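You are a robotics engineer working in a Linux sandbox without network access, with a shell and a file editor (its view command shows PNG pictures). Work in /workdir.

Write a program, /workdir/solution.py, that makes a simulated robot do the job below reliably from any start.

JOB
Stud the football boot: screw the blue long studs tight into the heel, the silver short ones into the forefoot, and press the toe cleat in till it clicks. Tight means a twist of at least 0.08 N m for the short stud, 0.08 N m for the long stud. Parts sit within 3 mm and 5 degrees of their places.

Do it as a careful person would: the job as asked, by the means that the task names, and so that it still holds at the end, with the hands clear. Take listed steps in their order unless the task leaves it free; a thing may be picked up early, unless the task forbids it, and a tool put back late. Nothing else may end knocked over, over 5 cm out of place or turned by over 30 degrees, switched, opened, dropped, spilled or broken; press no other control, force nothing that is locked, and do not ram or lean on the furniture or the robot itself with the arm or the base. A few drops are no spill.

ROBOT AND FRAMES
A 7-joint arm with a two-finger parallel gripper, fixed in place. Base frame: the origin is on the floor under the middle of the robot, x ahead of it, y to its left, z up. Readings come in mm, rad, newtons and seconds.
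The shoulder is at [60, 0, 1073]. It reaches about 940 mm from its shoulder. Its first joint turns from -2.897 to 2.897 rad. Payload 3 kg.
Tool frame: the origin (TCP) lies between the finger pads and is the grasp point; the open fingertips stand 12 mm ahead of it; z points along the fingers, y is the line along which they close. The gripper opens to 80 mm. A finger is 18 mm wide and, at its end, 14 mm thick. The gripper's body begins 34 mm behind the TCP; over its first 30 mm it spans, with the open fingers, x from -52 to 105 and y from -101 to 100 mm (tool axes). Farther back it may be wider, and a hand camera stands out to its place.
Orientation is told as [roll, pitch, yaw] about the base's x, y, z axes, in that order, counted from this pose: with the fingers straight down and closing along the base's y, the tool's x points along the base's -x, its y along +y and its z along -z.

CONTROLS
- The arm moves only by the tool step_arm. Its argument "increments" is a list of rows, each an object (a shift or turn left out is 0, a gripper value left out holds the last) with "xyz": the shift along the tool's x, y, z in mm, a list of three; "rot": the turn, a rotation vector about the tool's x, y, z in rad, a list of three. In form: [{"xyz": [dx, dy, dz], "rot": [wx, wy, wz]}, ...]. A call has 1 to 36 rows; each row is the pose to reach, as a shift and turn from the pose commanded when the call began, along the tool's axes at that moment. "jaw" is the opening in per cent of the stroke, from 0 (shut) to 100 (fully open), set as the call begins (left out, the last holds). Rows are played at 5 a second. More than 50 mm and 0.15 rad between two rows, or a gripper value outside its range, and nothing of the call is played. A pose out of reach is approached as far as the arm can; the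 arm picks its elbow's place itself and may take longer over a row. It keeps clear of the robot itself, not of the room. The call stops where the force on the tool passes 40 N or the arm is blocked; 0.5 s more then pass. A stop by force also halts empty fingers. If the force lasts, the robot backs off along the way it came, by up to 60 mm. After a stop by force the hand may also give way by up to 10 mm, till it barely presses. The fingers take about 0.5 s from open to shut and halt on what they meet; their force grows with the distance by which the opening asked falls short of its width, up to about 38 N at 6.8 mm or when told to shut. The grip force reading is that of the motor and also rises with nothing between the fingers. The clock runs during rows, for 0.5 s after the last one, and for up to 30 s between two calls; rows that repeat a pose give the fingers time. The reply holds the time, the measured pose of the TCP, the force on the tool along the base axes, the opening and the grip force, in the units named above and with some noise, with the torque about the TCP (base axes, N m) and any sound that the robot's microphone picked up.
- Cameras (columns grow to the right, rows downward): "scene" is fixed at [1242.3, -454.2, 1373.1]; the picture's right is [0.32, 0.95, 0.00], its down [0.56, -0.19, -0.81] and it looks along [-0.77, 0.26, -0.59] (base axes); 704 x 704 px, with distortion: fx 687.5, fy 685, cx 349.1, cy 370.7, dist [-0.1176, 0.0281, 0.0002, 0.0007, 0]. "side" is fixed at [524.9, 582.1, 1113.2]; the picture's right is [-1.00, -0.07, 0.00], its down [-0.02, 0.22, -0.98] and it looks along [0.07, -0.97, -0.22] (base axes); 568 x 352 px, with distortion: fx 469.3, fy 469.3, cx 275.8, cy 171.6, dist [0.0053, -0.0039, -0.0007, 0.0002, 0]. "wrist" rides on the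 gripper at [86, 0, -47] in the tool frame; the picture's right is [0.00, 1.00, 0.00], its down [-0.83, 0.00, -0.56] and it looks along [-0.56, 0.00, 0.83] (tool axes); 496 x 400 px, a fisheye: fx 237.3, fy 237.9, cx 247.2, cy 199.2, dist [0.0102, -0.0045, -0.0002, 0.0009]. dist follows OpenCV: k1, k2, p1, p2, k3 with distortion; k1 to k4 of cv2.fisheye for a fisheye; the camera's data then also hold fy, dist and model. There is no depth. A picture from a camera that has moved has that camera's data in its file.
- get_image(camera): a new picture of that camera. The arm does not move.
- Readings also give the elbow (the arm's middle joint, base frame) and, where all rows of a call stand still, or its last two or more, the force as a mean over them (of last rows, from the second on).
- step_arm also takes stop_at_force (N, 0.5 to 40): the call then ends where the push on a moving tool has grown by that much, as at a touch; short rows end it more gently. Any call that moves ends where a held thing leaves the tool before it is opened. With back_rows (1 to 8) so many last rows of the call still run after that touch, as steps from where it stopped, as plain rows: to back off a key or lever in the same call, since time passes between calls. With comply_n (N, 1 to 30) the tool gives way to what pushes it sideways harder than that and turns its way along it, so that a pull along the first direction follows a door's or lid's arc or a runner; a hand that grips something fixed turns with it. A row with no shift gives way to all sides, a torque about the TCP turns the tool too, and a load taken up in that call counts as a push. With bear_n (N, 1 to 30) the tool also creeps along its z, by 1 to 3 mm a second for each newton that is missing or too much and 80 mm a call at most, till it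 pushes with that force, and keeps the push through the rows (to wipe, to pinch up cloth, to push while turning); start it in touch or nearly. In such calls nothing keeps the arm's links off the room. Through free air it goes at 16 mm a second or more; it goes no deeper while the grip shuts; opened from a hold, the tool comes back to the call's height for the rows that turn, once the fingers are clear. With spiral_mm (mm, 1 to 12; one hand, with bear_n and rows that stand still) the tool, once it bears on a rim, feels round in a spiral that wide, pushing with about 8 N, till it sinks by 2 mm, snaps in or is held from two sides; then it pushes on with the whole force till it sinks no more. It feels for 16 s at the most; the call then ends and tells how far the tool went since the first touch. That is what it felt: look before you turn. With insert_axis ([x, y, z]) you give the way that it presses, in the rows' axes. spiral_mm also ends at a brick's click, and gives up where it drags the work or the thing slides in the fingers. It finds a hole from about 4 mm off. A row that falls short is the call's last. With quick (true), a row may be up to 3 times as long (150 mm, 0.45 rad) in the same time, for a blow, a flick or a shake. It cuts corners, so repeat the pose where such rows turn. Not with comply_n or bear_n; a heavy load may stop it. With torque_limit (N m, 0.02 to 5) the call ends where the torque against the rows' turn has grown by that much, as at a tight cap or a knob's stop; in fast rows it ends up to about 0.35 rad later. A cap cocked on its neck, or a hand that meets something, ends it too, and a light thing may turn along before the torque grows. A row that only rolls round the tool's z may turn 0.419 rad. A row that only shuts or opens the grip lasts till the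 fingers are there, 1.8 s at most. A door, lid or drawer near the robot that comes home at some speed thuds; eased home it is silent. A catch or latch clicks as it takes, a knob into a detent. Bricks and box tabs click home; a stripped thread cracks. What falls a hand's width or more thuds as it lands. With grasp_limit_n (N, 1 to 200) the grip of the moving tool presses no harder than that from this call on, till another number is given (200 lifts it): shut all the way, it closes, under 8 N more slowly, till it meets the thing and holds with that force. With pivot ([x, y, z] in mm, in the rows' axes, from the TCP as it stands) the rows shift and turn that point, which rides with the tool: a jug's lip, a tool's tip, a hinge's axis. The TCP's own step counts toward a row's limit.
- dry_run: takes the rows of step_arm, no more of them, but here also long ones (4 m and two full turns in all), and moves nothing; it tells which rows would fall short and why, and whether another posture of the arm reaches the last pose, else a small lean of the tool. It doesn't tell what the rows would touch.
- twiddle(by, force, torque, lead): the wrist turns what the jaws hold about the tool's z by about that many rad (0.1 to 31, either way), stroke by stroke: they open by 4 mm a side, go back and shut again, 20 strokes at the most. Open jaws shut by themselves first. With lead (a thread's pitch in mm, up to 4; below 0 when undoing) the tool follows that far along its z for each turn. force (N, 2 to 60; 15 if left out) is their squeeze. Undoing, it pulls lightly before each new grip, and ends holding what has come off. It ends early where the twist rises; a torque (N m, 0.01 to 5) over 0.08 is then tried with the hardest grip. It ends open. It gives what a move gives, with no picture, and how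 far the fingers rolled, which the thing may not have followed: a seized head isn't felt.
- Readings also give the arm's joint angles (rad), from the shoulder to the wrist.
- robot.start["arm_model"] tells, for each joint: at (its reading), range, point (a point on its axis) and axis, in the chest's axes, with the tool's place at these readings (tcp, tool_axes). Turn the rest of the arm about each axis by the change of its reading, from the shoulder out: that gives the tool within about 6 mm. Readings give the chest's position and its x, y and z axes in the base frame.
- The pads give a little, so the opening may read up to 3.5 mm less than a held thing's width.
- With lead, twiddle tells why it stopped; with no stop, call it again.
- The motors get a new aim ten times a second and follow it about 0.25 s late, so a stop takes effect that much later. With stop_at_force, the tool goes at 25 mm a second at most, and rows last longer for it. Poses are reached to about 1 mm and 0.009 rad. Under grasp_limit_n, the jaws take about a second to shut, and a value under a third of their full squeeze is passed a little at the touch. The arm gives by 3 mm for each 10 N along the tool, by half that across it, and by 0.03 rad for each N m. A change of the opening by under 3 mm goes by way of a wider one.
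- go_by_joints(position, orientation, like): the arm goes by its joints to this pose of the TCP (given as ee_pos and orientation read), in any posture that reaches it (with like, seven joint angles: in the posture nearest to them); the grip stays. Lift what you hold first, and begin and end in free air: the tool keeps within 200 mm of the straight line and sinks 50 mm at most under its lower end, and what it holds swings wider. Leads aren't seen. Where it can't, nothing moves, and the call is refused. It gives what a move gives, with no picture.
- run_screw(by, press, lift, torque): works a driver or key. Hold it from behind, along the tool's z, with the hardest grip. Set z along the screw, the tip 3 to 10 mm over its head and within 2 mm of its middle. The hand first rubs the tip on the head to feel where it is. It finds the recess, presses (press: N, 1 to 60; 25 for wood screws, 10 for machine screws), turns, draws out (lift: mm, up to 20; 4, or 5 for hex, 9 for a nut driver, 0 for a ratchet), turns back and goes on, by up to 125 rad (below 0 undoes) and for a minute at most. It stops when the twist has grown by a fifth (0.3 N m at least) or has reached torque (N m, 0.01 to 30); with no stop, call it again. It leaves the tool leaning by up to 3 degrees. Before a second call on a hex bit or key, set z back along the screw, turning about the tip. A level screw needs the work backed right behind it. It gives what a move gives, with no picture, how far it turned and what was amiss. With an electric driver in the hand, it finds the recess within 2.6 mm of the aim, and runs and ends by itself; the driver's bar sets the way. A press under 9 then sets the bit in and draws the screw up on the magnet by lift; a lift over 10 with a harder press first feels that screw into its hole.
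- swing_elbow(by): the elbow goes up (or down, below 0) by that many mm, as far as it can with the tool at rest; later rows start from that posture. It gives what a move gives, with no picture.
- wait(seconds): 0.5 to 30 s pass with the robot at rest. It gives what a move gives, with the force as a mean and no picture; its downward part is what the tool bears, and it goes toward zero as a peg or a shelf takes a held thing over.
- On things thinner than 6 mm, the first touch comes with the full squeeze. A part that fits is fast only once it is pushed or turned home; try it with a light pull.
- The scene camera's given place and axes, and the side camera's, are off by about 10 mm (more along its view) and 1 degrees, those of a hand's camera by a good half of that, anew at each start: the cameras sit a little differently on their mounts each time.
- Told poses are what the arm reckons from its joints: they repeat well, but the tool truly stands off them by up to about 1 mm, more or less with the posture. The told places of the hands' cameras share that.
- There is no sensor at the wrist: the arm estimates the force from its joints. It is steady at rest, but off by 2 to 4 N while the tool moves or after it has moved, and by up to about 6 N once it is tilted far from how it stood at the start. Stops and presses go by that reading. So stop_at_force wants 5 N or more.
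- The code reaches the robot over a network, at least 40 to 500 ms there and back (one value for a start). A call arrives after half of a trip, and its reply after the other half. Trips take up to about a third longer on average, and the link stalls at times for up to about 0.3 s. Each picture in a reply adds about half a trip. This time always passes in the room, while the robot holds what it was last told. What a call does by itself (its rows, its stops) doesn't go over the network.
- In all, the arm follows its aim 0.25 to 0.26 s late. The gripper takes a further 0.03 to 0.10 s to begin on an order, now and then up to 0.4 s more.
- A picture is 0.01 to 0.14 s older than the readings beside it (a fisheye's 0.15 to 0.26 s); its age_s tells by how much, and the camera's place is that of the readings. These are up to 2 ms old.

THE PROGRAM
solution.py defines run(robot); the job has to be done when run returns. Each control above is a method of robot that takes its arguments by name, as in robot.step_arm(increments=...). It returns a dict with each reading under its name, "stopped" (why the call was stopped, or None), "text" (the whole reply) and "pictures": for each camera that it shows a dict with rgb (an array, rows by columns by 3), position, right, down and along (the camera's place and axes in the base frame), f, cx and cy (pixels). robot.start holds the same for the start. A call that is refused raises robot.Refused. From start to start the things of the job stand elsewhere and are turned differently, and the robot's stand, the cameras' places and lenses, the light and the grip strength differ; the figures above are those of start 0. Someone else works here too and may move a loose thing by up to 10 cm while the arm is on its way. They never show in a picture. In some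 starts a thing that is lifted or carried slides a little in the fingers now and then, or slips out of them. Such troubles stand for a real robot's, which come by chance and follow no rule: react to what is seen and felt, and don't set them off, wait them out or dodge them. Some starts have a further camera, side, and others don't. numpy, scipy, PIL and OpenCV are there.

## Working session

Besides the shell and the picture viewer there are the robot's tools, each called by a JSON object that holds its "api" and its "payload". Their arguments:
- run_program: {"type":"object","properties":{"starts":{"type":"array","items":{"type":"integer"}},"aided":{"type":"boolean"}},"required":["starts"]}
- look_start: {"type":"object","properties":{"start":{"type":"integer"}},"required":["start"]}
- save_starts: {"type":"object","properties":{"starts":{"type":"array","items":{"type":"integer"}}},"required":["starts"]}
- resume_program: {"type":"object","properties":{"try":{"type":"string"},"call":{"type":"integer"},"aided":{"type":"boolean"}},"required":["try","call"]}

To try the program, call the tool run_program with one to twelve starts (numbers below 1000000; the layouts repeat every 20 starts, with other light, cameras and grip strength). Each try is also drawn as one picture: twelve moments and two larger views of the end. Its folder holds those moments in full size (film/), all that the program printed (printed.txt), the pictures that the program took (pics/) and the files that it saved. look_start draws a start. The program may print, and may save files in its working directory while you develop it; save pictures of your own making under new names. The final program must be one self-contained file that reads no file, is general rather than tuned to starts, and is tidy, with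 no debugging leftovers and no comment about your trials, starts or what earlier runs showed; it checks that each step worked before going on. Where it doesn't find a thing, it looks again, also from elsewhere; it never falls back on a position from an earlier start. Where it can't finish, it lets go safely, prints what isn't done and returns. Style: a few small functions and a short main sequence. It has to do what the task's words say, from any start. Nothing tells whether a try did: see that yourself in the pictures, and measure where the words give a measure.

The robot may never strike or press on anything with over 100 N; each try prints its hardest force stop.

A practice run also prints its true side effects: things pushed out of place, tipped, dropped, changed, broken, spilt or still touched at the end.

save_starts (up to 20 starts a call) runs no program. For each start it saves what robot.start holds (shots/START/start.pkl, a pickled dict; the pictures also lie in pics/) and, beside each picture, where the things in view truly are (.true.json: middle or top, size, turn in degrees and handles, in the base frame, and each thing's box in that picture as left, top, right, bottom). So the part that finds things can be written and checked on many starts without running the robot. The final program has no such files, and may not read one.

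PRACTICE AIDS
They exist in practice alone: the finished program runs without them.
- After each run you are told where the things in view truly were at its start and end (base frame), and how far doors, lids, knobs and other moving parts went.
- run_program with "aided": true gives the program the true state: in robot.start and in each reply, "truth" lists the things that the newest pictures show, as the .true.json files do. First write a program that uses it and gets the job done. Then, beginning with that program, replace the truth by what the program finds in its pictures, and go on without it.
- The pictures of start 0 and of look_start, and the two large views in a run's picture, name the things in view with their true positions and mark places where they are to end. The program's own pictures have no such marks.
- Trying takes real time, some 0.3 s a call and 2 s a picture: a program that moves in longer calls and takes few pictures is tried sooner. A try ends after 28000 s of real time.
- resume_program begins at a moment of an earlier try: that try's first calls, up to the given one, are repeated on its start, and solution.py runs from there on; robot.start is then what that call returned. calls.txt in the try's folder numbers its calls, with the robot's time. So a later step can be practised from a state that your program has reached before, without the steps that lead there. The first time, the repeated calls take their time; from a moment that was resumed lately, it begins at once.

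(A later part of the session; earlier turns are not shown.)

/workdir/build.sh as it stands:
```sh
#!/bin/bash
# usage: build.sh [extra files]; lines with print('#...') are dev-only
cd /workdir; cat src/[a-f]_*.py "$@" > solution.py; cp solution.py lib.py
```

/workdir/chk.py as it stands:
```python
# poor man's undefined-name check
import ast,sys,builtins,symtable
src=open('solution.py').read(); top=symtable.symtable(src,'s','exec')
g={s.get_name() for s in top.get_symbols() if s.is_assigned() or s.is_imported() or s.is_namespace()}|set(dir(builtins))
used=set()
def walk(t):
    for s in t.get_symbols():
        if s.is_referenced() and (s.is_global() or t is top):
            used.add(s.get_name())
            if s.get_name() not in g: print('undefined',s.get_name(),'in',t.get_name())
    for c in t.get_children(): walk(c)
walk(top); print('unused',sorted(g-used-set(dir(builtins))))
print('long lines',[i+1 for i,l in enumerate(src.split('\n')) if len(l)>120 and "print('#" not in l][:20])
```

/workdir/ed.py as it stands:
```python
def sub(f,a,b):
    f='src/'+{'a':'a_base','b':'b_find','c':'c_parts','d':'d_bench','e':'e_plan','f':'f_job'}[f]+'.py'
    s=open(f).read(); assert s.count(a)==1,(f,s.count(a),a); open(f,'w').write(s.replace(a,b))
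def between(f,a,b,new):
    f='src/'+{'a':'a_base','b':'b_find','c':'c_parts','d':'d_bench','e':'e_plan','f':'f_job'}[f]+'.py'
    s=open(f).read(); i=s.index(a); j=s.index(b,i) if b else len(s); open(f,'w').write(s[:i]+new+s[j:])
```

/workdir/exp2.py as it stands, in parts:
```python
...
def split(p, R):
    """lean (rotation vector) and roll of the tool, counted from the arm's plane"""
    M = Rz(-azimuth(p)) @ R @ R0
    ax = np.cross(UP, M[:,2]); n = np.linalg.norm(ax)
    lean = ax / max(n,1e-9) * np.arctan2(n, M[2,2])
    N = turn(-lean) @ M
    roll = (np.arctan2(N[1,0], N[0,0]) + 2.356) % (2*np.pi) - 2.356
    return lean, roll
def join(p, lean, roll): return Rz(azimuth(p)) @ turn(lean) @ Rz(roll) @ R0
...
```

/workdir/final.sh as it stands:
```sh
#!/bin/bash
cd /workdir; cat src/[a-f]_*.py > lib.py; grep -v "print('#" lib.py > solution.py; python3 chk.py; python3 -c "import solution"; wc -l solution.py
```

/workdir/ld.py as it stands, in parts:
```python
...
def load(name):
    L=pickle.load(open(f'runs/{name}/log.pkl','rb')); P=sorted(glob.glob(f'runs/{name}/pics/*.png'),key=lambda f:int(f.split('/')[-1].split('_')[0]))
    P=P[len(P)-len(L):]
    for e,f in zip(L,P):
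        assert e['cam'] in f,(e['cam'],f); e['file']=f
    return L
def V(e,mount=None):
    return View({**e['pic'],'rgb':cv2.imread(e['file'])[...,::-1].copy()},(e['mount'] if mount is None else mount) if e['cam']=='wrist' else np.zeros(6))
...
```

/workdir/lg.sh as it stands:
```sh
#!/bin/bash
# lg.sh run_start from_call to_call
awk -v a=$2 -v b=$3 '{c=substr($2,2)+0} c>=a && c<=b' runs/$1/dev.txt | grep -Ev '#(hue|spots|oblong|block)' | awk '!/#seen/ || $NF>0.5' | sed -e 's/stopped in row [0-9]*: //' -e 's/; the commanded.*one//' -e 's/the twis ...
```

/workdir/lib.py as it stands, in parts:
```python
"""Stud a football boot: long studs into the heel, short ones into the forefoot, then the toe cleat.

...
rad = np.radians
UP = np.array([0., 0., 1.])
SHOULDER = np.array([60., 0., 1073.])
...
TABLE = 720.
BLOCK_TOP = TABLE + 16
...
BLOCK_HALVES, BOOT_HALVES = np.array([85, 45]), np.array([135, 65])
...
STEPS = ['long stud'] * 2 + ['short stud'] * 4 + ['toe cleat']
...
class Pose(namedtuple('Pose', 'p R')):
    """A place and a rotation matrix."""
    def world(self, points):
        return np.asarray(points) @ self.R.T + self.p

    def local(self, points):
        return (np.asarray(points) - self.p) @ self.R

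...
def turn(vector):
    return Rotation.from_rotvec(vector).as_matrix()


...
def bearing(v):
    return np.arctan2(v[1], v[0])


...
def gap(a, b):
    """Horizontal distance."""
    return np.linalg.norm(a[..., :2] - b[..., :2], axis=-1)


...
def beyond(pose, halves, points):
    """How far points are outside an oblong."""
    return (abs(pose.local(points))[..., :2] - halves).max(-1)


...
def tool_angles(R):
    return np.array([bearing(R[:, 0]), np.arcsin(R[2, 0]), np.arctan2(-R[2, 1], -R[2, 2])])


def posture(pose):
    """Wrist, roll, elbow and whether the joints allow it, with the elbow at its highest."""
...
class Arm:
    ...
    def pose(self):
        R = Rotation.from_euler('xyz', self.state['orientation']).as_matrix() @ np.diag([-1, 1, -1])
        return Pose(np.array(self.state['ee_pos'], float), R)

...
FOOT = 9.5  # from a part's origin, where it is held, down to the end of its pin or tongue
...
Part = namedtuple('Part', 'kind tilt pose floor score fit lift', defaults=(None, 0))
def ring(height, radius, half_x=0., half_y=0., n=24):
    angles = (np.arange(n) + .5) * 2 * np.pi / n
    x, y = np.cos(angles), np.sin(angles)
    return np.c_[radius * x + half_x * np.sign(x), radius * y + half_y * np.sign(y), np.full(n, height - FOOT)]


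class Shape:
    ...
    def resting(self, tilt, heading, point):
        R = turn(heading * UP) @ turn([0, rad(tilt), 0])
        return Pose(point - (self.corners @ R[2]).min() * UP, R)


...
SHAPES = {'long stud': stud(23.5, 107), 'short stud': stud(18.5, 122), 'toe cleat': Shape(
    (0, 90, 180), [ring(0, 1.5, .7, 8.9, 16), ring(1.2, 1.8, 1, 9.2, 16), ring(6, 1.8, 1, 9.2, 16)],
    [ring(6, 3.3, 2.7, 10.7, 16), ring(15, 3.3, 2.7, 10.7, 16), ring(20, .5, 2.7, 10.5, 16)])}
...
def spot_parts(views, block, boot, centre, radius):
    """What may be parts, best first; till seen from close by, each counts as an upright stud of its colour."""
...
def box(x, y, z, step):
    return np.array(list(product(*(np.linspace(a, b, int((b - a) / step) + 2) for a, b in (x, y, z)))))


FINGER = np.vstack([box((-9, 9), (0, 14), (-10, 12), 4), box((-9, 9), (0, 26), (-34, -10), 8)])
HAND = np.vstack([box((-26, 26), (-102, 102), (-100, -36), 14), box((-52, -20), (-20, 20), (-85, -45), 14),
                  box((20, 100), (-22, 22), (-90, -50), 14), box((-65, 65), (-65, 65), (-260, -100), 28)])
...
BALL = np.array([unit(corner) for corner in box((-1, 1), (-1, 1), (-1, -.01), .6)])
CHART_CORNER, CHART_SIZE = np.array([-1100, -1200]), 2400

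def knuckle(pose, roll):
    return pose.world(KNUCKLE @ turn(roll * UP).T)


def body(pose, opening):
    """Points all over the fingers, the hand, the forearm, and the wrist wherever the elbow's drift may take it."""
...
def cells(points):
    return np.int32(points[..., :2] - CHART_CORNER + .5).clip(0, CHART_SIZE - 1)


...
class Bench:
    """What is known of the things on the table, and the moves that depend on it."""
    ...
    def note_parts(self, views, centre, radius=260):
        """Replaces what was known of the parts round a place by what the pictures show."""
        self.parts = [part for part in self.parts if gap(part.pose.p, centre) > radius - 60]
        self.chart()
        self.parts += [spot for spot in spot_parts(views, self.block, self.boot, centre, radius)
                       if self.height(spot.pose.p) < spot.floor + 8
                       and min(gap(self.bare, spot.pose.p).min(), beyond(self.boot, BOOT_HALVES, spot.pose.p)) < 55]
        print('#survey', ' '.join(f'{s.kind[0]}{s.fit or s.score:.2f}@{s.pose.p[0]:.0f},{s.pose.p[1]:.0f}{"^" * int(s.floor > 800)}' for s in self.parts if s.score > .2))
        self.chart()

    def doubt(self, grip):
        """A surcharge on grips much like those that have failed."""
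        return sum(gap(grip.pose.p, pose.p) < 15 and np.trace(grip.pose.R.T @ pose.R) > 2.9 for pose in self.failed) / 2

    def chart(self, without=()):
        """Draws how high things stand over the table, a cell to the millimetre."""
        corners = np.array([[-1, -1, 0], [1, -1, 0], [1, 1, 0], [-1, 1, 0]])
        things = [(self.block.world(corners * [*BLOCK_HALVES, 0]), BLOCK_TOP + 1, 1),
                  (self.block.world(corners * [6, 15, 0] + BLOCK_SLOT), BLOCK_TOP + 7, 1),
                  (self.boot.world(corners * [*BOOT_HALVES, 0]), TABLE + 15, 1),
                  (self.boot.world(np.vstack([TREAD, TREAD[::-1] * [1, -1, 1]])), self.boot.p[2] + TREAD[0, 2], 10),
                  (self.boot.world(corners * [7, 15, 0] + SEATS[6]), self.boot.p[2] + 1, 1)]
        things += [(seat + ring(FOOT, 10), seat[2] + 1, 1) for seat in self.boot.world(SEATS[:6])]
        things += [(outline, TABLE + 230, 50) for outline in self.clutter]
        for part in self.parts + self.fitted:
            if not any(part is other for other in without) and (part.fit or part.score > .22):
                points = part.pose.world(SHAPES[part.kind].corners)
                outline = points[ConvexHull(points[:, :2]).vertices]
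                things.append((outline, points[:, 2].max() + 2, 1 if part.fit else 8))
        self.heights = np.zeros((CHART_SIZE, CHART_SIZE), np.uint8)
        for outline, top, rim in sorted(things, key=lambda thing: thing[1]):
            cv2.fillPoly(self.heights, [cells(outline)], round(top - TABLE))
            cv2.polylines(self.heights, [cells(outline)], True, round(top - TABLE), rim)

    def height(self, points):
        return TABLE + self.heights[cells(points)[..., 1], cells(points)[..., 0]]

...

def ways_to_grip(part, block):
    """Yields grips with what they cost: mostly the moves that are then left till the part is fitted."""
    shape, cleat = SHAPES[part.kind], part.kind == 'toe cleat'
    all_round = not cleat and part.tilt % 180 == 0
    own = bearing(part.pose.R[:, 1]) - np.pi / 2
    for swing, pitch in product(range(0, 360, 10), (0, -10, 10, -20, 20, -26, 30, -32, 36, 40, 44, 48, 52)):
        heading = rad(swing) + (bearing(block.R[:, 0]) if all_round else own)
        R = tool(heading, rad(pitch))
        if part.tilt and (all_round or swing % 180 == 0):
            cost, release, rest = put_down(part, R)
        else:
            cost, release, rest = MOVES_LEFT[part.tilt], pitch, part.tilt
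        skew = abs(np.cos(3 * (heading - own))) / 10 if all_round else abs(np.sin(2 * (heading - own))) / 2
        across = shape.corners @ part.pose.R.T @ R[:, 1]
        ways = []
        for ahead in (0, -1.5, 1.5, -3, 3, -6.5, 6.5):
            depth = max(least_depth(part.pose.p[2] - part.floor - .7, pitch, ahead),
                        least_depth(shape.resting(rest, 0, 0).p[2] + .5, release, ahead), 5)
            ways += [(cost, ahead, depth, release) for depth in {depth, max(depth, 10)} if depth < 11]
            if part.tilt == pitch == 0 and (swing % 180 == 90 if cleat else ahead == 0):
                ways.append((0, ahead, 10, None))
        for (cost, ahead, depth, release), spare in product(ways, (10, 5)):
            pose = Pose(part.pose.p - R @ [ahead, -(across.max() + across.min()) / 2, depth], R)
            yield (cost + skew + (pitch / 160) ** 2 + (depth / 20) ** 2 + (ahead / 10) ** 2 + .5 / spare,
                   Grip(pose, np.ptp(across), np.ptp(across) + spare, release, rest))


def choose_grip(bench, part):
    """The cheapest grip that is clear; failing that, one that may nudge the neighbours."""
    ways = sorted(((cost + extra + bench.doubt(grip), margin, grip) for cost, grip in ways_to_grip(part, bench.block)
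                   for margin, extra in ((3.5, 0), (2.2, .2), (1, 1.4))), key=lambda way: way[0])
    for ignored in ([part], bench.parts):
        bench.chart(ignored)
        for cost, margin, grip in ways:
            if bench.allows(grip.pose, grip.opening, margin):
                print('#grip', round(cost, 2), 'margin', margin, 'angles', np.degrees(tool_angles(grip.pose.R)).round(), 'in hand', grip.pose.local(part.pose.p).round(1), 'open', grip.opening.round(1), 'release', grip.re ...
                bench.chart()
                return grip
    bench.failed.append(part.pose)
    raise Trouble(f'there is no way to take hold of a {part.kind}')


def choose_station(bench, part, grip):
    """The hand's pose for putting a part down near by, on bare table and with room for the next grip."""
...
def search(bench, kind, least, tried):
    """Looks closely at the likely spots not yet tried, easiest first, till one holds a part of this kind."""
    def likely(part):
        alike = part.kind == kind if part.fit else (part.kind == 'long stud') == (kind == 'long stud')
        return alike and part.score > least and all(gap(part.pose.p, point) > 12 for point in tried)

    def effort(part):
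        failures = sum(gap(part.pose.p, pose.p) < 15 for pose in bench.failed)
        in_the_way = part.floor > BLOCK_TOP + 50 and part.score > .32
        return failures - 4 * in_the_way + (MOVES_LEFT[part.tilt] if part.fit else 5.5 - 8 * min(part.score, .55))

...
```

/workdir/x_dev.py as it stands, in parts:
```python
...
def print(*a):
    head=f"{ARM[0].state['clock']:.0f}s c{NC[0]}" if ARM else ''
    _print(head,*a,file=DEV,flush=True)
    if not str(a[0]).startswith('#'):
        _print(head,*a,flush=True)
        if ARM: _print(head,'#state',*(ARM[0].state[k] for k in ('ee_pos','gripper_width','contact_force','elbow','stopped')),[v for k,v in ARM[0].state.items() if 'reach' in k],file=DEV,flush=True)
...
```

```bash
cd /workdir && python3 - <<'E'
from ed import *
sub('d','''    def chart(self, without=()):
        """Draws how high things stand over the table, a cell to the millimetre."""''','''    def crowding(self, pose):
        """The share of the hand and the arm that reaches into what is charted."""
        points = body(pose, 0)
        return (self.height(points) > points[:, 2]).mean()

    def chart(self, without=(), berth=32):
        """Draws how high things stand over the table, a cell to the millimetre. Clutter counts as tall and wide."""''')
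sub('d','TABLE + 230, 50)','TABLE + 230, 2 * berth)')
sub('d','''        self.chart()
        self.parts += [spot''','''        self.chart(berth=14)
        self.parts += [spot''')
sub('e','def ways_to_grip(part, block):','def ways_to_grip(bench, part):')
sub('e','''    own = bearing(part.pose.R[:, 1]) - np.pi / 2
''','''    own = bearing(part.pose.R[:, 1]) - np.pi / 2
    bench.chart(bench.parts, berth=70)
''')
sub('e','bearing(block.R[:, 0])','bearing(bench.block.R[:, 0])')
sub('e','''        across = shape''','''        crowding = 8 * bench.crowding(Pose(part.pose.p + 15 * UP, R))
        across = shape''')
sub('e','yield (cost + skew + ','yield (cost + skew + crowding + ')
sub('e','''one that may nudge the neighbours."""''','''one that comes close to the clutter or nudges the neighbours."""''')
sub('e','ways_to_grip(part, bench.block)','ways_to_grip(bench, part)')
sub('e','''    for ignored in ([part], bench.parts):
        bench.chart(ignored)
''','''    for ignored, berth in product(([part], bench.parts), (32, 8)):
        bench.chart(ignored, berth)
''')
sub('e',"'margin', margin, 'angles'","'margin', margin, 'berth', berth, 'angles'")
E
cat src/[a-f]_*.py > lib.py; cat > t26.py <<'E'
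import sys,pickle,io,contextlib,importlib,time
import numpy as np
lib=importlib.import_module(sys.argv[1]); globals().update({k:v for k,v in vars(lib).items() if not k.startswith('__')})
M=pickle.load(open('maps.pkl','rb')); names=[k for k in M if k[:3]=='038']
def clear(pose,opening,t):
    P=Pose(np.array(t['centre'],float),turn(rad(t['yaw'])*UP)); pts=body(pose,opening)
    n=2*len(FINGER)+len(HAND)-len(box((-65, 65), (-65, 65), (-260, -100), 28)); w,r,e,_=posture(pose)
    pts=np.vstack([pts[:n],pose.world(np.vstack([ring(FOOT-z,55) for z in range(100,260,20)])),knuckle(pose,r)])
    pts=pts[pts[:,2]<t['centre'][2]+t['size'][2]/2]
    return np.linalg.norm(np.maximum(abs(P.local(pts))[:,:2]-np.array(t['size'][:2])/2,0),axis=1).min()
for seed in range(int(sys.argv[2]),int(sys.argv[3])):
    rng=np.random.default_rng(seed); name=names[seed%len(names)]; boot,block,bare,clutter,T=M[name]
    b=Bench.__new__(Bench); b.parts=[]; b.fitted=[]; b.failed=[]; b.boot=Pose(*boot); b.block=Pose(*block); b.bare=bare; b.clutter=clutter
    m=np.ones((CHART_SIZE,CHART_SIZE),np.uint8)
    for o in clutter: cv2.fillPoly(m,[cells(o)],0)
    D=cv2.distanceTransform(m,cv2.DIST_L2,5); t=T['shoe cleaner spray']; B=Pose(np.array(t['centre'],float),turn(rad(t['yaw'])*UP))
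    for _ in range(100000):
        p=b.block.world([rng.uniform(-240,240),rng.uniform(-200,200),0]); p[2]=TABLE; c=cells(p); d=D[c[1],c[0]]; db=beyond(B,[50,26],p)
        if 25<d<90 and db>20 and 20<beyond(b.block,BLOCK_HALVES,p)<140 and gap(bare,p).min()<25 and gap(p,SHOULDER)<860 and beyond(b.boot,BOOT_HALVES,p)>40: break
    else: continue
    kind=list(SHAPES)[rng.integers(3)]; tilt=int(rng.choice([r for r in SHAPES[kind].rests if r!=40]))
    part=Part(kind,tilt,SHAPES[kind].resting(tilt,rng.uniform(0,7),p),TABLE,100,1); b.parts=[part]; b.chart(); t0=time.time()
    line=f'{seed} {name[-3:]} {kind[0]}{tilt} r{gap(p,SHOULDER):.0f} clutter {d:.0f} bottle {db:.0f}:'
    try:
        o=io.StringIO()
        with contextlib.redirect_stdout(o): g=choose_grip(b,part)
        w=o.getvalue().split(); line+=f" {' '.join(w[1:w.index('angles')])} pitch {np.degrees(tool_angles(g.pose.R)[1]):.0f}>{g.release} CLEAR {clear(g.pose,g.opening,t):.0f}"
        if g.release is not None:
            s=choose_station(b,part,g); line+=f' station {clear(s,g.opening,t):.0f}'
    except Trouble as e: line+=' FAIL '+str(e)[:20]
    print(line,f'{time.time()-t0:.0f}s',flush=True)
E
export OMP_NUM_THREADS=1 OPENBLAS_NUM_THREADS=1; (timeout 550 python3 t26.py lib 0 30 > o1.txt 2>&1 & timeout 550 python3 t26.py lib_old 0 30 > o2.txt 2>&1; wait); cat o1.txt; echo; cut -d: -f2 o2.txt | cat -n
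```

```text
0 184 l180 r749 clutter 70 bottle 156: 3.78 margin 3.5 berth 32 pitch 52>-32 CLEAR 138 station 248 5s
1 185 l107 r630 clutter 58 bottle 35: 5.16 margin 3.5 berth 32 pitch -32>-32 CLEAR 16 station 68 2s
3 187 t90 r825 clutter 62 bottle 109: 4.87 margin 3.5 berth 32 pitch -32>-32 CLEAR 9 station 169 2s
5 192 s90 r859 clutter 88 bottle 131: 2.82 margin 3.5 berth 32 pitch 36>36 CLEAR 83 station 122 1s
6 193 l0 r780 clutter 70 bottle 48: 2.31 margin 3.5 berth 32 pitch -26>-26 CLEAR 31 station 23 1s
7 195 t180 r836 clutter 83 bottle 161: 4.03 margin 3.5 berth 32 pitch -32>-32 CLEAR 143 station 163 3s
8 196 l90 r842 clutter 60 bottle 131: 4.41 margin 3.5 berth 32 pitch -26>-26 CLEAR 68 station 169 2s
9 197 t0 r809 clutter 76 bottle 55: 1.7 margin 3.5 berth 32 pitch -32>-32 CLEAR 33 station 44 1s
10 198 l90 r733 clutter 62 bottle 94: 4.45 margin 3.5 berth 32 pitch -26>-26 CLEAR 51 station 52 3s
11 199 t180 r571 clutter 62 bottle 95: 5.63 margin 3.5 berth 32 pitch 52>52 CLEAR 75 station 119 3s
12 184 t90 r757 clutter 46 bottle 117: 4.41 margin 3.5 berth 8 pitch -32>52 CLEAR 95 station 119 26s
13 185 t90 r606 clutter 65 bottle 102: 4.28 margin 3.5 berth 32 pitch -26>-26 CLEAR 50 station 30 3s
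15 187 l90 r825 clutter 62 bottle 105: 4.49 margin 3.5 berth 32 pitch -32>-32 CLEAR 4 station 105 2s
17 192 t180 r859 clutter 89 bottle 123: 3.94 margin 3.5 berth 32 pitch -26>-26 CLEAR 95 station 105 1s
18 193 t0 r766 clutter 44 bottle 109: 3.47 margin 3.5 berth 8 pitch 44>44 CLEAR 71 station 83 45s
19 195 t0 r836 clutter 79 bottle 153: 1.57 margin 3.5 berth 32 pitch -20>-20 CLEAR 72 station 155 1s
20 196 t180 r821 clutter 81 bottle 149: 4.0 margin 3.5 berth 32 pitch -20>-20 CLEAR 110 station 227 2s
21 197 s180 r827 clutter 26 bottle 64: 6.05 margin 3.5 berth 8 pitch -32>52 CLEAR 7 station 135 20s
22 198 l0 r764 clutter 79 bottle 42: 1.77 margin 3.5 berth 32 pitch 44>44 CLEAR 16 station 21 1s
23 199 s0 r599 clutter 55 bottle 118: 3.03 margin 3.5 berth 32 pitch 52>52 CLEAR 92 station 92 3s
24 184 l107 r769 clutter 54 bottle 82: 4.55 margin 3.5 berth 8 pitch -26>40 CLEAR 46 station 60 41s
25 185 t0 r608 clutter 76 bottle 133: 1.84 margin 3.5 berth 32 pitch -20>-20 CLEAR 42 station 114 1s
27 187 t0 r844 clutter 39 bottle 115: 3.51 margin 3.5 berth 8 pitch -32>-32 CLEAR 81 station 222 15s
29 192 l180 r859 clutter 89 bottle 133: 3.39 margin 3.5 berth 32 pitch 40>-32 CLEAR 90 station 106 1s

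     1	 2.97 margin 3.5 pitch 52>-32 CLEAR 138 station 230 3s
     2	 3.38 margin 3.5 pitch -26>-26 CLEAR 9 station 61 5s
     3	 2.96 margin 3.5 pitch -32>-32 CLEAR 93 station 51 1s
     4	 2.7 margin 3.5 pitch 36>36 CLEAR 83 station 122 1s
     5	 1.28 margin 3.5 pitch -26>-26 CLEAR 30 station 23 3s
     6	 3.92 margin 3.5 pitch -26>-26 CLEAR 137 station 190 1s
     7	 2.67 margin 3.5 pitch -20>-20 CLEAR 64 station 140 2s
     8	 1.18 margin 3.5 pitch -26>-26 CLEAR 26 station 34 1s
     9	 2.62 margin 3.5 pitch -20>-20 CLEAR 58 station 31 2s
    10	 3.84 margin 3.5 pitch -20>-20 CLEAR 59 station 58 2s
    11	 FAIL there is no way to t 65s
    12	 2.87 margin 3.5 pitch -20>-20 CLEAR 65 station 50 3s
    13	 2.67 margin 3.5 pitch -26>-26 CLEAR 4 station 51 1s
    14	 3.77 margin 3.5 pitch 30>30 CLEAR 65 station 116 0s
    15	 3.0 margin 1 pitch -32>-32 CLEAR 91 station 105 33s
    16	 1.15 margin 3.5 pitch -20>-20 CLEAR 72 station 155 1s
    17	 3.81 margin 3.5 pitch -10>-10 CLEAR 105 station 227 2s
    18	 FAIL there is no way to t 38s
    19	 1.23 margin 3.5 pitch -32>-32 CLEAR 23 station 24 2s
    20	 1.28 margin 3.5 pitch -32>-32 CLEAR 98 station 167 3s
    21	 2.81 margin 3.5 pitch -20>46 CLEAR 48 station 92 1s
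    22	 1.15 margin 3.5 pitch -20>-20 CLEAR 42 station 108 1s
    23	 2.83 margin 1 pitch -32>-32 CLEAR 87 station 95 12s
    24	 3.31 margin 3.5 pitch 40>-32 CLEAR 90 station 106 2s
```

```bash
cd /workdir && python3 - <<'E'
from ed import *
sub('e','def ways_to_grip(bench, part):','def ways_to_grip(part, block):')
sub('e','''    bench.chart(bench.parts, berth=70)
''','')
sub('e','bearing(bench.block.R[:, 0])','bearing(block.R[:, 0])')
sub('e','''        crowding = 8 * bench.crowding(Pose(part.pose.p + 15 * UP, R))
''','')
sub('e','yield (cost + skew + crowding + ','yield (cost + skew + ')
between('e','    ways = sorted(((cost + extra','        for cost, margin, grip in ways','''    ways = [(cost + extra + bench.doubt(grip), margin, grip) for cost, grip in ways_to_grip(part, bench.block)
            for margin, extra in ((3.5, 0), (2.2, .2), (1, 1.4))]
    for ignored, close in product(([part], bench.parts), (False, True)):
        bench.chart(bench.parts, 2 * BERTH)  # close to the clutter, the hand had best lean well away from it
        ways.sort(key=lambda way: way[0] + (close and 8 * bench.crowding(way[2].pose)))
        bench.chart(ignored, BERTH // 4 if close else BERTH)
''')
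sub('e',"'berth', berth, 'angles'","'close', close, 'angles'")
sub('d','berth=32):','berth=BERTH):')
sub('d','self.chart(berth=14)','self.chart(berth=BERTH // 2)')
sub('d','''CHART_CORNER, CHART_SIZE =''','''BERTH = 32  # round the foot of clutter, for what may overhang it
CHART_CORNER, CHART_SIZE =''')
E
./final.sh; export OMP_NUM_THREADS=1 OPENBLAS_NUM_THREADS=1; (timeout 550 python3 t26.py lib 0 45 > o1.txt 2>&1 & timeout 550 python3 t26.py lib 45 90 > o2.txt 2>&1; wait); cat o1.txt o2.txt | awk '/True|FAIL/ || $(NF-1)<20 || $(NF-3)<20'; cat o1.txt o2.txt | wc -l
```

```text
unused ['_', 'run']
long lines []
1185 solution.py
1 185 l107 r630 clutter 58 bottle 35: 3.41 margin 3.5 close False pitch -32>-32 CLEAR 16 station 68 5s
3 187 t90 r825 clutter 62 bottle 109: 3.11 margin 3.5 close False pitch -32>-32 CLEAR 9 station 169 2s
12 184 t90 r757 clutter 46 bottle 117: 1.73 margin 3.5 close True pitch -32>52 CLEAR 95 station 119 39s
15 187 l90 r825 clutter 62 bottle 105: 2.72 margin 3.5 close False pitch -32>-32 CLEAR 4 station 105 2s
18 193 t0 r766 clutter 44 bottle 109: 1.39 margin 3.5 close True pitch 44>44 CLEAR 73 station 85 47s
21 197 s180 r827 clutter 26 bottle 64: 3.21 margin 3.5 close True pitch -32>52 CLEAR 7 station 135 26s
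24 184 l107 r769 clutter 54 bottle 82: 2.52 margin 3.5 close True pitch -26>40 CLEAR 50 station 60 52s
27 187 t0 r844 clutter 39 bottle 115: 1.22 margin 3.5 close True pitch -32>-32 CLEAR 83 station 223 31s
30 193 l90 r796 clutter 34 bottle 56: 2.86 margin 3.5 close True pitch -32>-32 CLEAR 25 station 60 53s
32 196 t90 r853 clutter 48 bottle 133: 3.08 margin 3.5 close True pitch -26>-26 CLEAR 72 station 183 30s
34 198 s122 r793 clutter 49 bottle 26: 3.51 margin 3.5 close True pitch 44>44 CLEAR 0 station 39 45s
35 199 s90 r573 clutter 53 bottle 28: 2.99 margin 3.5 close True pitch 52>52 CLEAR 14 station 30 63s
46 198 t90 r749 clutter 41 bottle 99: 2.84 margin 3.5 close True pitch -26>-26 CLEAR 20 station 59 46s
48 184 s122 r755 clutter 48 bottle 117: 3.43 margin 3.5 close True pitch 44>44 CLEAR 84 station 36 54s
54 193 l0 r757 clutter 55 bottle 107: 1.43 margin 3.5 close True pitch 44>44 CLEAR 62 station 52 44s
72 184 t0 r791 clutter 63 bottle 46: 1.88 margin 3.5 close True pitch -32>-32 CLEAR 28 station 62 42s
78 193 s122 r786 clutter 39 bottle 125: 3.52 margin 3.5 close True pitch 52>52 CLEAR 105 station 50 56s
84 184 s0 r790 clutter 28 bottle 70: 2.9 margin 1 close True pitch -32>-32 CLEAR 31 station 165 89s
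85 185 l0 r642 clutter 43 bottle 35: 1.35 margin 3.5 close True pitch -32>-32 CLEAR 7 station 41 89s
74
```

```bash
cd /workdir; cat x_exp.py; for d in runs/038_*; do echo "== $d"; grep -A1 -B3 "Setback" $d/dev.txt | grep -Ev '#(hue|spots|oblong|block|fit|state|views)|no way' | sed -e 's/; the commanded.*one//' -e 's/stopped stopped in//' | cut -c1-150 | head -24; done | grep -v '^--' | head -80; cat runs/038_*/dev.txt | grep '#wrist' | awk '{print $4}' | sort -n | head -12 | tr '\n' ' '; grep -h '#press' runs/038_*/dev.txt
```

```text
# ---- experiment: forced troubles on a partial job
MODE=[None]; DONE=set()
def once(k):
    if k in DONE: return False
    DONE.add(k); return True
_offer=offer
def offer(bench,seat,held):
    pose=_offer(bench,seat,held)
    if MODE[0]==0 and seat==6 and not bench.arm.clicked and once('c'): raise Trouble('TEST holding at slot')
    if MODE[0]==1 and once(seat): bench.arm.jaws(28); bench.holding=None; raise Trouble('TEST let go on seat')
    if MODE[0]==2 and seat==0 and once('h'): raise Trouble('TEST holding at socket')
    return pose
_call2=Arm.call
def call2(self,control,**args):
    r=_call2(self,control,**args)
    if control=='twiddle' and MODE[0]==0 and once('t'): raise Trouble('TEST after twiddle')
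    return r
Arm.call=call2
_las=look_at_seat
def look_at_seat(bench,seat):
    part,proud=_las(bench,seat)
    if MODE[0]==2 and not part and once('f'): print('TEST false positive'); return Part(STEPS[seat],0,None,0,0),0
    return part,proud
def _run(robot):
    arm=Arm(robot); bench=persist(lambda _: Bench(arm), 4)
    MODE[0]=0 if bench.boot.p[1]<-300 else 1 if bench.boot.p[1]<300 else 2; print('mode',MODE[0])
    for seat in (0,6):
        persist(lambda again: fit(bench, seat, recover(bench, seat) if again else None), 5)
    retire(arm,bench)
== runs/038_start184
1396s c335 #wrist 171 -5
1400s c337 #lowered False [ 0.3 -0.3 -0.1]
1402s c338 #width 0.0 expected 16.9 force 27.2
1402s c338 Setback: the fingers missed the short stud.
== runs/038_start185
639s c159 #wrist 154 2
648s c162 #lowered False [-0.5  0.   0.1]
649s c163 #width 0.0 expected 17.7 force 31.2
649s c163 Setback: the fingers missed the short stud.
725s c193 #lowered False [-0.4  0.2 -0.2]
726s c194 #width 17.4 expected 18.3 force 39.8
730s c197 # row 13: the held thing left the tool; the commanded pose is now the m [256.5, 358.7, 752.9] 0.0
730s c197 Setback: the hand met something or lost what it held.
== runs/038_start186
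== runs/038_start187
1530s c384 #lowered True [-0.6  0.4 -0.4]
1531s c386 #width 17.3 expected 18.5 force 40.7
1537s c389 # row 21: the held thing left the tool; the commanded pose is now the m [582.9, -268.1, 753.2] 0.0
1537s c389 Setback: the hand met something or lost what it held.
== runs/038_start189
760s c206 #width 15.3 expected 16.0 force 19.8
766s c209 #heard thud
766s c209 # row 20: the held thing left the tool; the commanded pose is now the m [146.6, 712.1, 883.9] 0.0
766s c209 Setback: the hand met something or lost what it held.
== runs/038_start192
== runs/038_start193
== runs/038_start195
1911s c448 #lowered False [-0.1 -0.2  0.3]
1912s c449 #width 11.2 expected 11.9 force 25.6
1917s c452 # row 13: the held thing left the tool; the commanded pose is now the m [699.9, 376.5, 856.2] 0.0
1917s c452 Setback: the hand met something or lost what it held.
== runs/038_start196
== runs/038_start197
874s c267 #lowered True [-0.2 -0.1 -0.3]
876s c269 #width 15.4 expected 16.2 force 36.6
885s c273 # row 14: the held thing left the tool; the commanded pose is now the m [476.0, 429.8, 753.5] 0.0
885s c273 Setback: the hand met something or lost what it held.
1374s c429 #width 15.1 expected 16.5 force 36.0
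1380s c432 #heard thud
1381s c433 # row 1: the held thing left the tool; the commanded pose is now the me [489.0, 566.9, 879.3] 0.0
1381s c433 Setback: the hand met something or lost what it held.
1447s c457 #lowered True [-0.4  0.5 -0.8]
1449s c459 #width 17.4 expected 18.5 force 35.4
1460s c465 #wrist 101 -2
1464s c468 Setback: the place where the short stud was to be put down is not clear.
1945s c609 #lowered True [ 0.  -0.4 -0.6]
1947s c611 #width 17.2 expected 18.5 force 36.4
1957s c615 # row 17: the held thing left the tool; the commanded pose is now the m [579.0, 504.5, 756.5] 0.0
1957s c615 Setback: the hand met something or lost what it held.
== runs/038_start198
== runs/038_start199
1810s c398 #seen [('toe cleat', 180, [366.3, 505.4, 730.5])]
1889s c419 #seen [('toe cleat', 180, [366.1, 505.2, 730.5])]
1968s c440 #seen [('toe cleat', 180, [366.1, 505.2, 730.5])]
2072s c467 #seen [('toe cleat', 180, [366.2, 504.8, 730.5])]
2153s c489 #seen [('toe cleat', 180, [366.2, 505.2, 730.5])]
2230s c510 #seen [('toe cleat', 180, [366.1, 504.9, 730.5])]
2336s c537 #seen [('toe cleat', 180, [366.2, 504.8, 730.5])]
2440s c565 #seen [('toe cleat', 180, [366.3, 504.2, 730.5])]
2548s c593 #seen [('toe cleat', 180, [366.2, 504.7, 730.5])]
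2648s c621 #seen [('toe cleat', 180, [366.2, 504.8, 730.5])]
2754s c649 #seen [('toe cleat', 180, [366.4, 504.8, 730.5])]
2861s c677 #seen [('toe cleat', 180, [366.3, 504.7, 730.5])]
7 8 11 18 18 19 24 24 24 25 25 25 
```

```bash
cd /workdir && cat > t27.py <<'E'
from ld import *
import sys
def moves(name,lo=0,hi=9999):
    L=load(name); known=[]
    for e in L:
        for t in e['truth'] or []:
            if t['name'] in STEPS:
                c=np.array(t['centre'])
                if not any(n==t['name'] and np.linalg.norm(c-p)<4 and abs(tl-t['tilt'])<10 for n,p,tl in known):
                    known.append((t['name'],c,t['tilt']))
                    if lo<=e['call']<=hi: print('  c',e['call'],t['name'],c.astype(int).tolist(),t['tilt'])
if __name__=='__main__': moves(sys.argv[1],*map(int,sys.argv[2:]))
E
python3 t27.py 038_start184 320 360; bash lg.sh 038_start184 328 336 | grep seen; python3 t27.py 038_start185 150 190;  bash lg.sh 038_start185 150 160 | grep seen; echo; grep -E '#(seen|survey|grip|seated)' runs/038_start198/dev.txt | sed -e 's/short stud/s/g; s/long stud/l/g; s/toe cleat/t/g' | cut -c1-130
```

```text
  c 320 short stud [515, -1, 869] 0
  c 332 short stud [434, -261, 728] 90
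c332 #seen [('short stud', 0, [459.2, -314.3, 729.5])]
  c 167 short stud [484, 270, 728] 40
c157 #seen [('short stud', 0, [480.6, 322.3, 729.5])]

70s c38 #survey s0.71@705,161 s0.51@514,206 s0.50@603,282 l0.46@644,235 l0.34@564,152 s0.32@355,234 s0.27@638,177 s0.24@547,240 s0
94s c46 #seen []
118s c54 #seen [('l', 0, [565.1, 153.6, 729.5])]
118s c54 #grip 1.48 margin 2.2 angles [-141.    0.   -0.] in hand [-3.  0.  5.] open 28.1 release 0
184s c76 #seen [('l', 0, [523.5, 138.7, 729.5])]
184s c76 #grip 0.3 margin 3.5 angles [-51.  -0.  -0.] in hand [ 0. -0. 10.] open 26.0 release None
397s c110 #seated [(303, 0.98, 0), (372, 0.99, -2), (61, 0.54, -2)] [ 0.1 -0.5  3.8] [0.51, 0.61, 0.48]
421s c123 #survey s0.32@355,234 s0.24@343,247 s0.23@560,409 s0.23@531,432^ s0.22@539,434^ s0.21@548,396 s0.61@705,160 l0.58@728,21
436s c129 #seen [('l', 107, [729.2, 209.2, 728.8])]
436s c129 #grip 2.98 margin 3.5 angles [-96. -20.  -0.] in hand [-1.5 -0.  10. ] open 28.5 release -32
489s c153 #seen [('s', 0, [703.0, 160.9, 729.5]), ('l', 90, [703.9, 108.6, 728.0])]
489s c153 #grip 1.64 margin 3.5 angles [ 99. -32.  -0.] in hand [ 0. -0.  9.] open 28.5 release 52
538s c176 #seen [('l', 107, [705.9, 112.6, 728.8])]
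538s c176 #grip 2.34 margin 3.5 angles [ 87. -20.  -0.] in hand [-1.5 -0.   7.2] open 28.5 release 46
595s c199 #seen [('s', 0, [703.5, 161.2, 729.5]), ('l', 40, [703.4, 109.1, 728.8])]
595s c199 #grip 1.17 margin 3.5 angles [ 90. -10.  -0.] in hand [ 0.  -0.   5.6] open 28.5 release 30
661s c225 #seen [('l', 0, [704.4, 93.6, 729.5])]
661s c225 #grip 0.31 margin 3.5 angles [89. -0. -0.] in hand [ 0. -0. 10.] open 26.3 release None
872s c258 #seated [(319, 1.02, 0), (385, 1.01, -2), (18, 0.48, -2)] [0.5 0.  3.8] [0.53, 0.52, 0.62]
886s c264 #seen [('s', 0, [703.0, 161.6, 729.5])]
886s c264 #grip 0.32 margin 3.5 angles [-31.   0.  -0.] in hand [-0. -0. 10.] open 26.6 release None
1110s c299 #seated [(254, 0.89, 0), (280, 0.86, -2), (82, 0.56, -1)] [ 0.4 -0.1  3.8] [0.94, 0.93, 0.64]
1128s c307 #seen [('s', 0, [516.2, 207.3, 729.5]), ('t', 0, [542.4, 245.2, 745.5])]
1128s c307 #grip 0.32 margin 3.5 angles [39.  0. -0.] in hand [ 0. -0. 10.] open 26.5 release None
1343s c339 #seated [(257, 0.9, 0), (289, 0.87, -2), (40, 0.51, -2)] [ 0.1 -1.   3.8] [0.94, 1.02, 0.71]
1360s c347 #seen [('s', 0, [602.9, 280.8, 729.5])]
1360s c347 #grip 1.43 margin 2.2 angles [-141.    0.   -0.] in hand [ 3. -0.  5.] open 26.9 release 0
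1429s c371 #seen [('s', 0, [627.5, 319.7, 729.5])]
1429s c371 #grip 0.31 margin 3.5 angles [139.   0.  -0.] in hand [ 0. -0. 10.] open 26.3 release None
1644s c404 #seated [(296, 0.97, 0), (315, 0.91, -2), (95, 0.58, -1)] [ 0.4 -0.6  3.8] [0.65, 0.96, 1.02]
1658s c410 #seen []
1682s c418 #seen []
1721s c431 #survey s0.23@560,409 s0.23@531,432^ s0.22@539,434^ s0.21@548,396 s0.30@354,235 s0.29@594,92 s0.27@374,215 s0.25@638,17
1742s c438 #seen []
1772s c446 #seen [('s', 122, [594.8, 93.2, 729.0])]
1772s c446 #grip 3.11 margin 3.5 angles [-102.    0.   -0.] in hand [ 0.  -0.5  5. ] open 29.5 release 0
1823s c468 #seen [('s', 122, [598.0, 65.6, 729.0])]
1823s c468 #grip 2.36 margin 3.5 angles [-111.  -32.   -0.] in hand [0.  0.  8.3] open 28.5 release 50
1886s c493 #seen [('s', 40, [599.0, 61.1, 728.8])]
1886s c493 #grip 1.17 margin 3.5 angles [ 87. -10.  -0.] in hand [-0.   0.   5.6] open 28.5 release 30
1948s c521 #seen [('s', 40, [599.2, 68.9, 728.8])]
1948s c521 #grip 1.17 margin 3.5 angles [ 84. -10.  -0.] in hand [-0.  -0.   5.6] open 28.5 release 30
2009s c546 #seen [('s', 0, [599.7, 64.1, 729.5])]
2009s c546 #grip 0.3 margin 3.5 angles [ 9. -0. -0.] in hand [ 0. -0. 10.] open 26.0 release None
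2237s c583 #seated [(271, 0.93, 0), (313, 0.9, -2), (68, 0.55, -2)] [ 0.  -1.   3.8] [0.93, 0.99, 1.05]
2263s c596 #survey s0.23@560,409 s0.23@531,432^ s0.22@539,434^ s0.21@548,396 s0.20@498,427^ s0.27@353,236 s0.26@637,178 s0.24@374,
2283s c602 #seen []
2314s c610 #seen []
2354s c620 #survey s0.21@416,179 s0.33@424,352^ s0.32@376,353^ s0.30@637,182 s0.25@384,211 s0.25@445,151 s0.24@441,353^ s0.24@393,
2374s c627 #seen []
2402s c634 #seen []
2425s c641 #seen []
2449s c649 #seen []
2483s c659 #survey s0.30@637,182 s0.23@481,482^ s0.23@537,303 s0.20@560,417 s0.44@232,487 s0.33@480,407^ s0.32@199,458 s0.27@326,4
2503s c666 #seen []
2533s c674 #seen []
2554s c680 #seen []
2588s c690 #survey s0.30@637,182 s0.23@537,303 s0.24@532,256 s0.24@476,323 s0.23@555,239 s0.23@364,448 s0.22@344,458 s0.21@380,304
2606s c697 #seen []
2627s c704 #seen []
2655s c711 #seen []
2676s c718 #seen []
2696s c725 #seen []
2707s c731 #seen []
2736s c741 #survey s0.30@637,182 s0.23@537,303 s0.24@532,256 s0.24@476,323 s0.23@555,239 s0.21@380,304 s0.20@461,309 s0.22@642,828
2755s c748 #seen []
2778s c755 #seen []
2804s c764 #seen []
2824s c770 #seen []
2843s c776 #seen []
2869s c783 #seen []
2897s c792 #survey s0.23@537,303 s0.24@532,256 s0.24@476,323 s0.23@555,239 s0.21@380,304 s0.20@461,309 s0.22@642,828 s0.21@549,657
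2917s c799 #seen []
2942s c806 #seen []
2972s c816 #survey s0.23@537,303 s0.24@532,256 s0.24@476,323 s0.21@380,304 s0.20@461,309 s0.22@642,828 s0.21@549,657 s0.21@702,774
2993s c824 #seen [('t', 0, [542.4, 244.5, 745.5])]
2993s c824 #grip 0.3 margin 3.5 angles [138.   0.  -0.] in hand [ 0. -0. 10.] open 21.9 release None
3043s c845 #seated [(574, 1.23, 0), (494, 1.12, -2), (174, 0.68, -2)] [ 0.5 -0.5  3.8] [0.95, 0.91, 0.65]
```

```bash
cd /workdir && cat > t28.py <<'E'
from ld import *
import sys
S=[]
for d in sorted(glob.glob('runs/03[478]_*')):
    name=d[5:]; L=load(name); ex=[e['extra'] for e in L if e['extra']][0]; mount=L[-1]['mount']
    ab=[e for e in L if e['who'].startswith('look_down')][:4]
    T={}
    for t in ab[-1]['truth']+ab[0]['truth']+ab[1]['truth']+ab[2]['truth']:
        if t['name'] in STEPS and all(np.linalg.norm(np.array(t['centre'])-k)>8 for k in T): T[tuple(t['centre'])]=t
    S.append((name,ab,mount,ex['boot'],ex['block'],list(T.values())))
pickle.dump(S,open('surveys.pkl','wb'))
E
python3 t28.py; cat > t29.py <<'E'
from ld import *
import sys,time
S=pickle.load(open('surveys.pkl','rb')); true=[]; false=[]; t0=time.time()
for name,ab,mount,boot,block,T in S:
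    boot,block=Pose(*boot),Pose(*block); views=[V(e,mount) for e in ab]
    sp=spot_parts(views,block,boot,block.p,260); used=set()
    for t in T:
        c=np.array(t['centre']); k=[i for i,p in enumerate(sp) if gap(p.pose.p,c)<15]; used|=set(k)
        true.append((round(float(max([sp[i].score for i in k],default=0)),2),name[-3:],t['name'][0],t['tilt'],int(c[2]),int(gap(c,block.p))))
    false+=[(round(float(p.score),2),name[-3:],'blk' if p.floor==BLOCK_TOP else 'tab',block.local(p.pose.p)[:2].astype(int).tolist()) for i,p in enumerate(sp) if i not in used and beyond(block,BLOCK_HALVES,p.pose.p)<110 and p.floor<800]
print(len(true),sorted(true)[:26]); print('cleats',sorted(t[0] for t in true if t[2]=='t')); print(len(false),sorted(false)[::-1][:30]); print(np.percentile([f[0] for f in false],[50,75,90]),time.time()-t0)
E
python3 t29.py
```

```text
203 [(0.22, '198', 's', 122, 729, 106), (0.24, '132', 's', 122, 729, 121), (0.24, '134', 't', 0, 730, 91), (0.24, '166', 't', 0, 747, 50), (0.24, '198', 't', 0, 746, 71), (0.25, '184', 's', 122, 729, 74), (0.25, '186', 't', 0, 747, 51), (0.26, '122', 't', 0, 746, 22), (0.26, '131', 't', 0, 746, 66), (0.26, '178', 's', 122, 729, 108), (0.26, '178', 't', 0, 746, 70), (0.26, '192', 's', 122, 729, 120), (0.28, '128', 's', 122, 729, 93), (0.28, '192', 't', 0, 746, 34), (0.29, '120', 't', 0, 746, 77), (0.3, '128', 't', 0, 746, 81), (0.3, '132', 't', 0, 746, 33), (0.3, '134', 's', 0, 729, 64), (0.3, '185', 't', 0, 746, 46), (0.31, '129', 't', 0, 730, 95), (0.32, '165', 't', 0, 746, 46), (0.33, '134', 's', 0, 729, 85), (0.34, '125', 't', 0, 746, 47), (0.34, '177', 's', 122, 729, 103), (0.35, '125', 's', 122, 729, 79), (0.35, '133', 's', 122, 729, 85)]
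cleats [0.24, 0.24, 0.24, 0.25, 0.26, 0.26, 0.26, 0.28, 0.29, 0.3, 0.3, 0.3, 0.31, 0.32, 0.34, 0.35, 0.41, 0.42, 0.45, 0.47, 0.51, 0.52, 0.53, 0.53, 0.53, 0.55, 0.58, 0.58, 0.59]
333 [(0.34, '134', 'blk', [43, 16]), (0.31, '199', 'tab', [123, -153]), (0.29, '165', 'tab', [-149, 58]), (0.29, '122', 'blk', [43, 16]), (0.28, '199', 'tab', [104, -152]), (0.28, '185', 'tab', [-149, 62]), (0.28, '135', 'blk', [41, 17]), (0.28, '129', 'tab', [-193, -149]), (0.27, '198', 'blk', [43, 16]), (0.27, '193', 'tab', [-194, 102]), (0.26, '195', 'blk', [43, 16]), (0.26, '193', 'tab', [-133, -151]), (0.26, '139', 'tab', [-188, 137]), (0.26, '134', 'tab', [27, 101]), (0.26, '131', 'tab', [36, -151]), (0.26, '128', 'blk', [43, 17]), (0.26, '120', 'tab', [-146, -151]), (0.25, '187', 'tab', [-116, -41]), (0.25, '185', 'tab', [-83, 132]), (0.25, '184', 'tab', [10, -113]), (0.25, '184', 'blk', [42, 17]), (0.25, '178', 'blk', [42, 17]), (0.25, '177', 'blk', [43, 17]), (0.25, '134', 'tab', [-70, -150]), (0.25, '120', 'blk', [42, 17]), (0.24, '198', 'tab', [-185, 102]), (0.24, '196', 'blk', [43, 17]), (0.24, '192', 'tab', [-113, -152]), (0.24, '178', 'tab', [-186, 104]), (0.24, '135', 'tab', [-79, -147])]
[0.19 0.21 0.23] 112.62681746482849
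```

```bash
cd /workdir && python3 - <<'E'
from ed import *
sub('f','''    def likely(part):
''','''    def promise(part):
        return part.score + .05 * (beyond(bench.block, BLOCK_HALVES, part.pose.p) < 70)

    def likely(part):
''')
sub('f','return alike and part.score > least','return alike and promise(part) > least')
sub('f','5.5 - 8 * min(part.score, .55))','5.5 - 8 * min(promise(part), .55))')
E
./final.sh; ./build.sh x_dev.py; cat src/[a-f]_*.py > lib.py
```

```text
unused ['_', 'run']
long lines []
1188 solution.py
```

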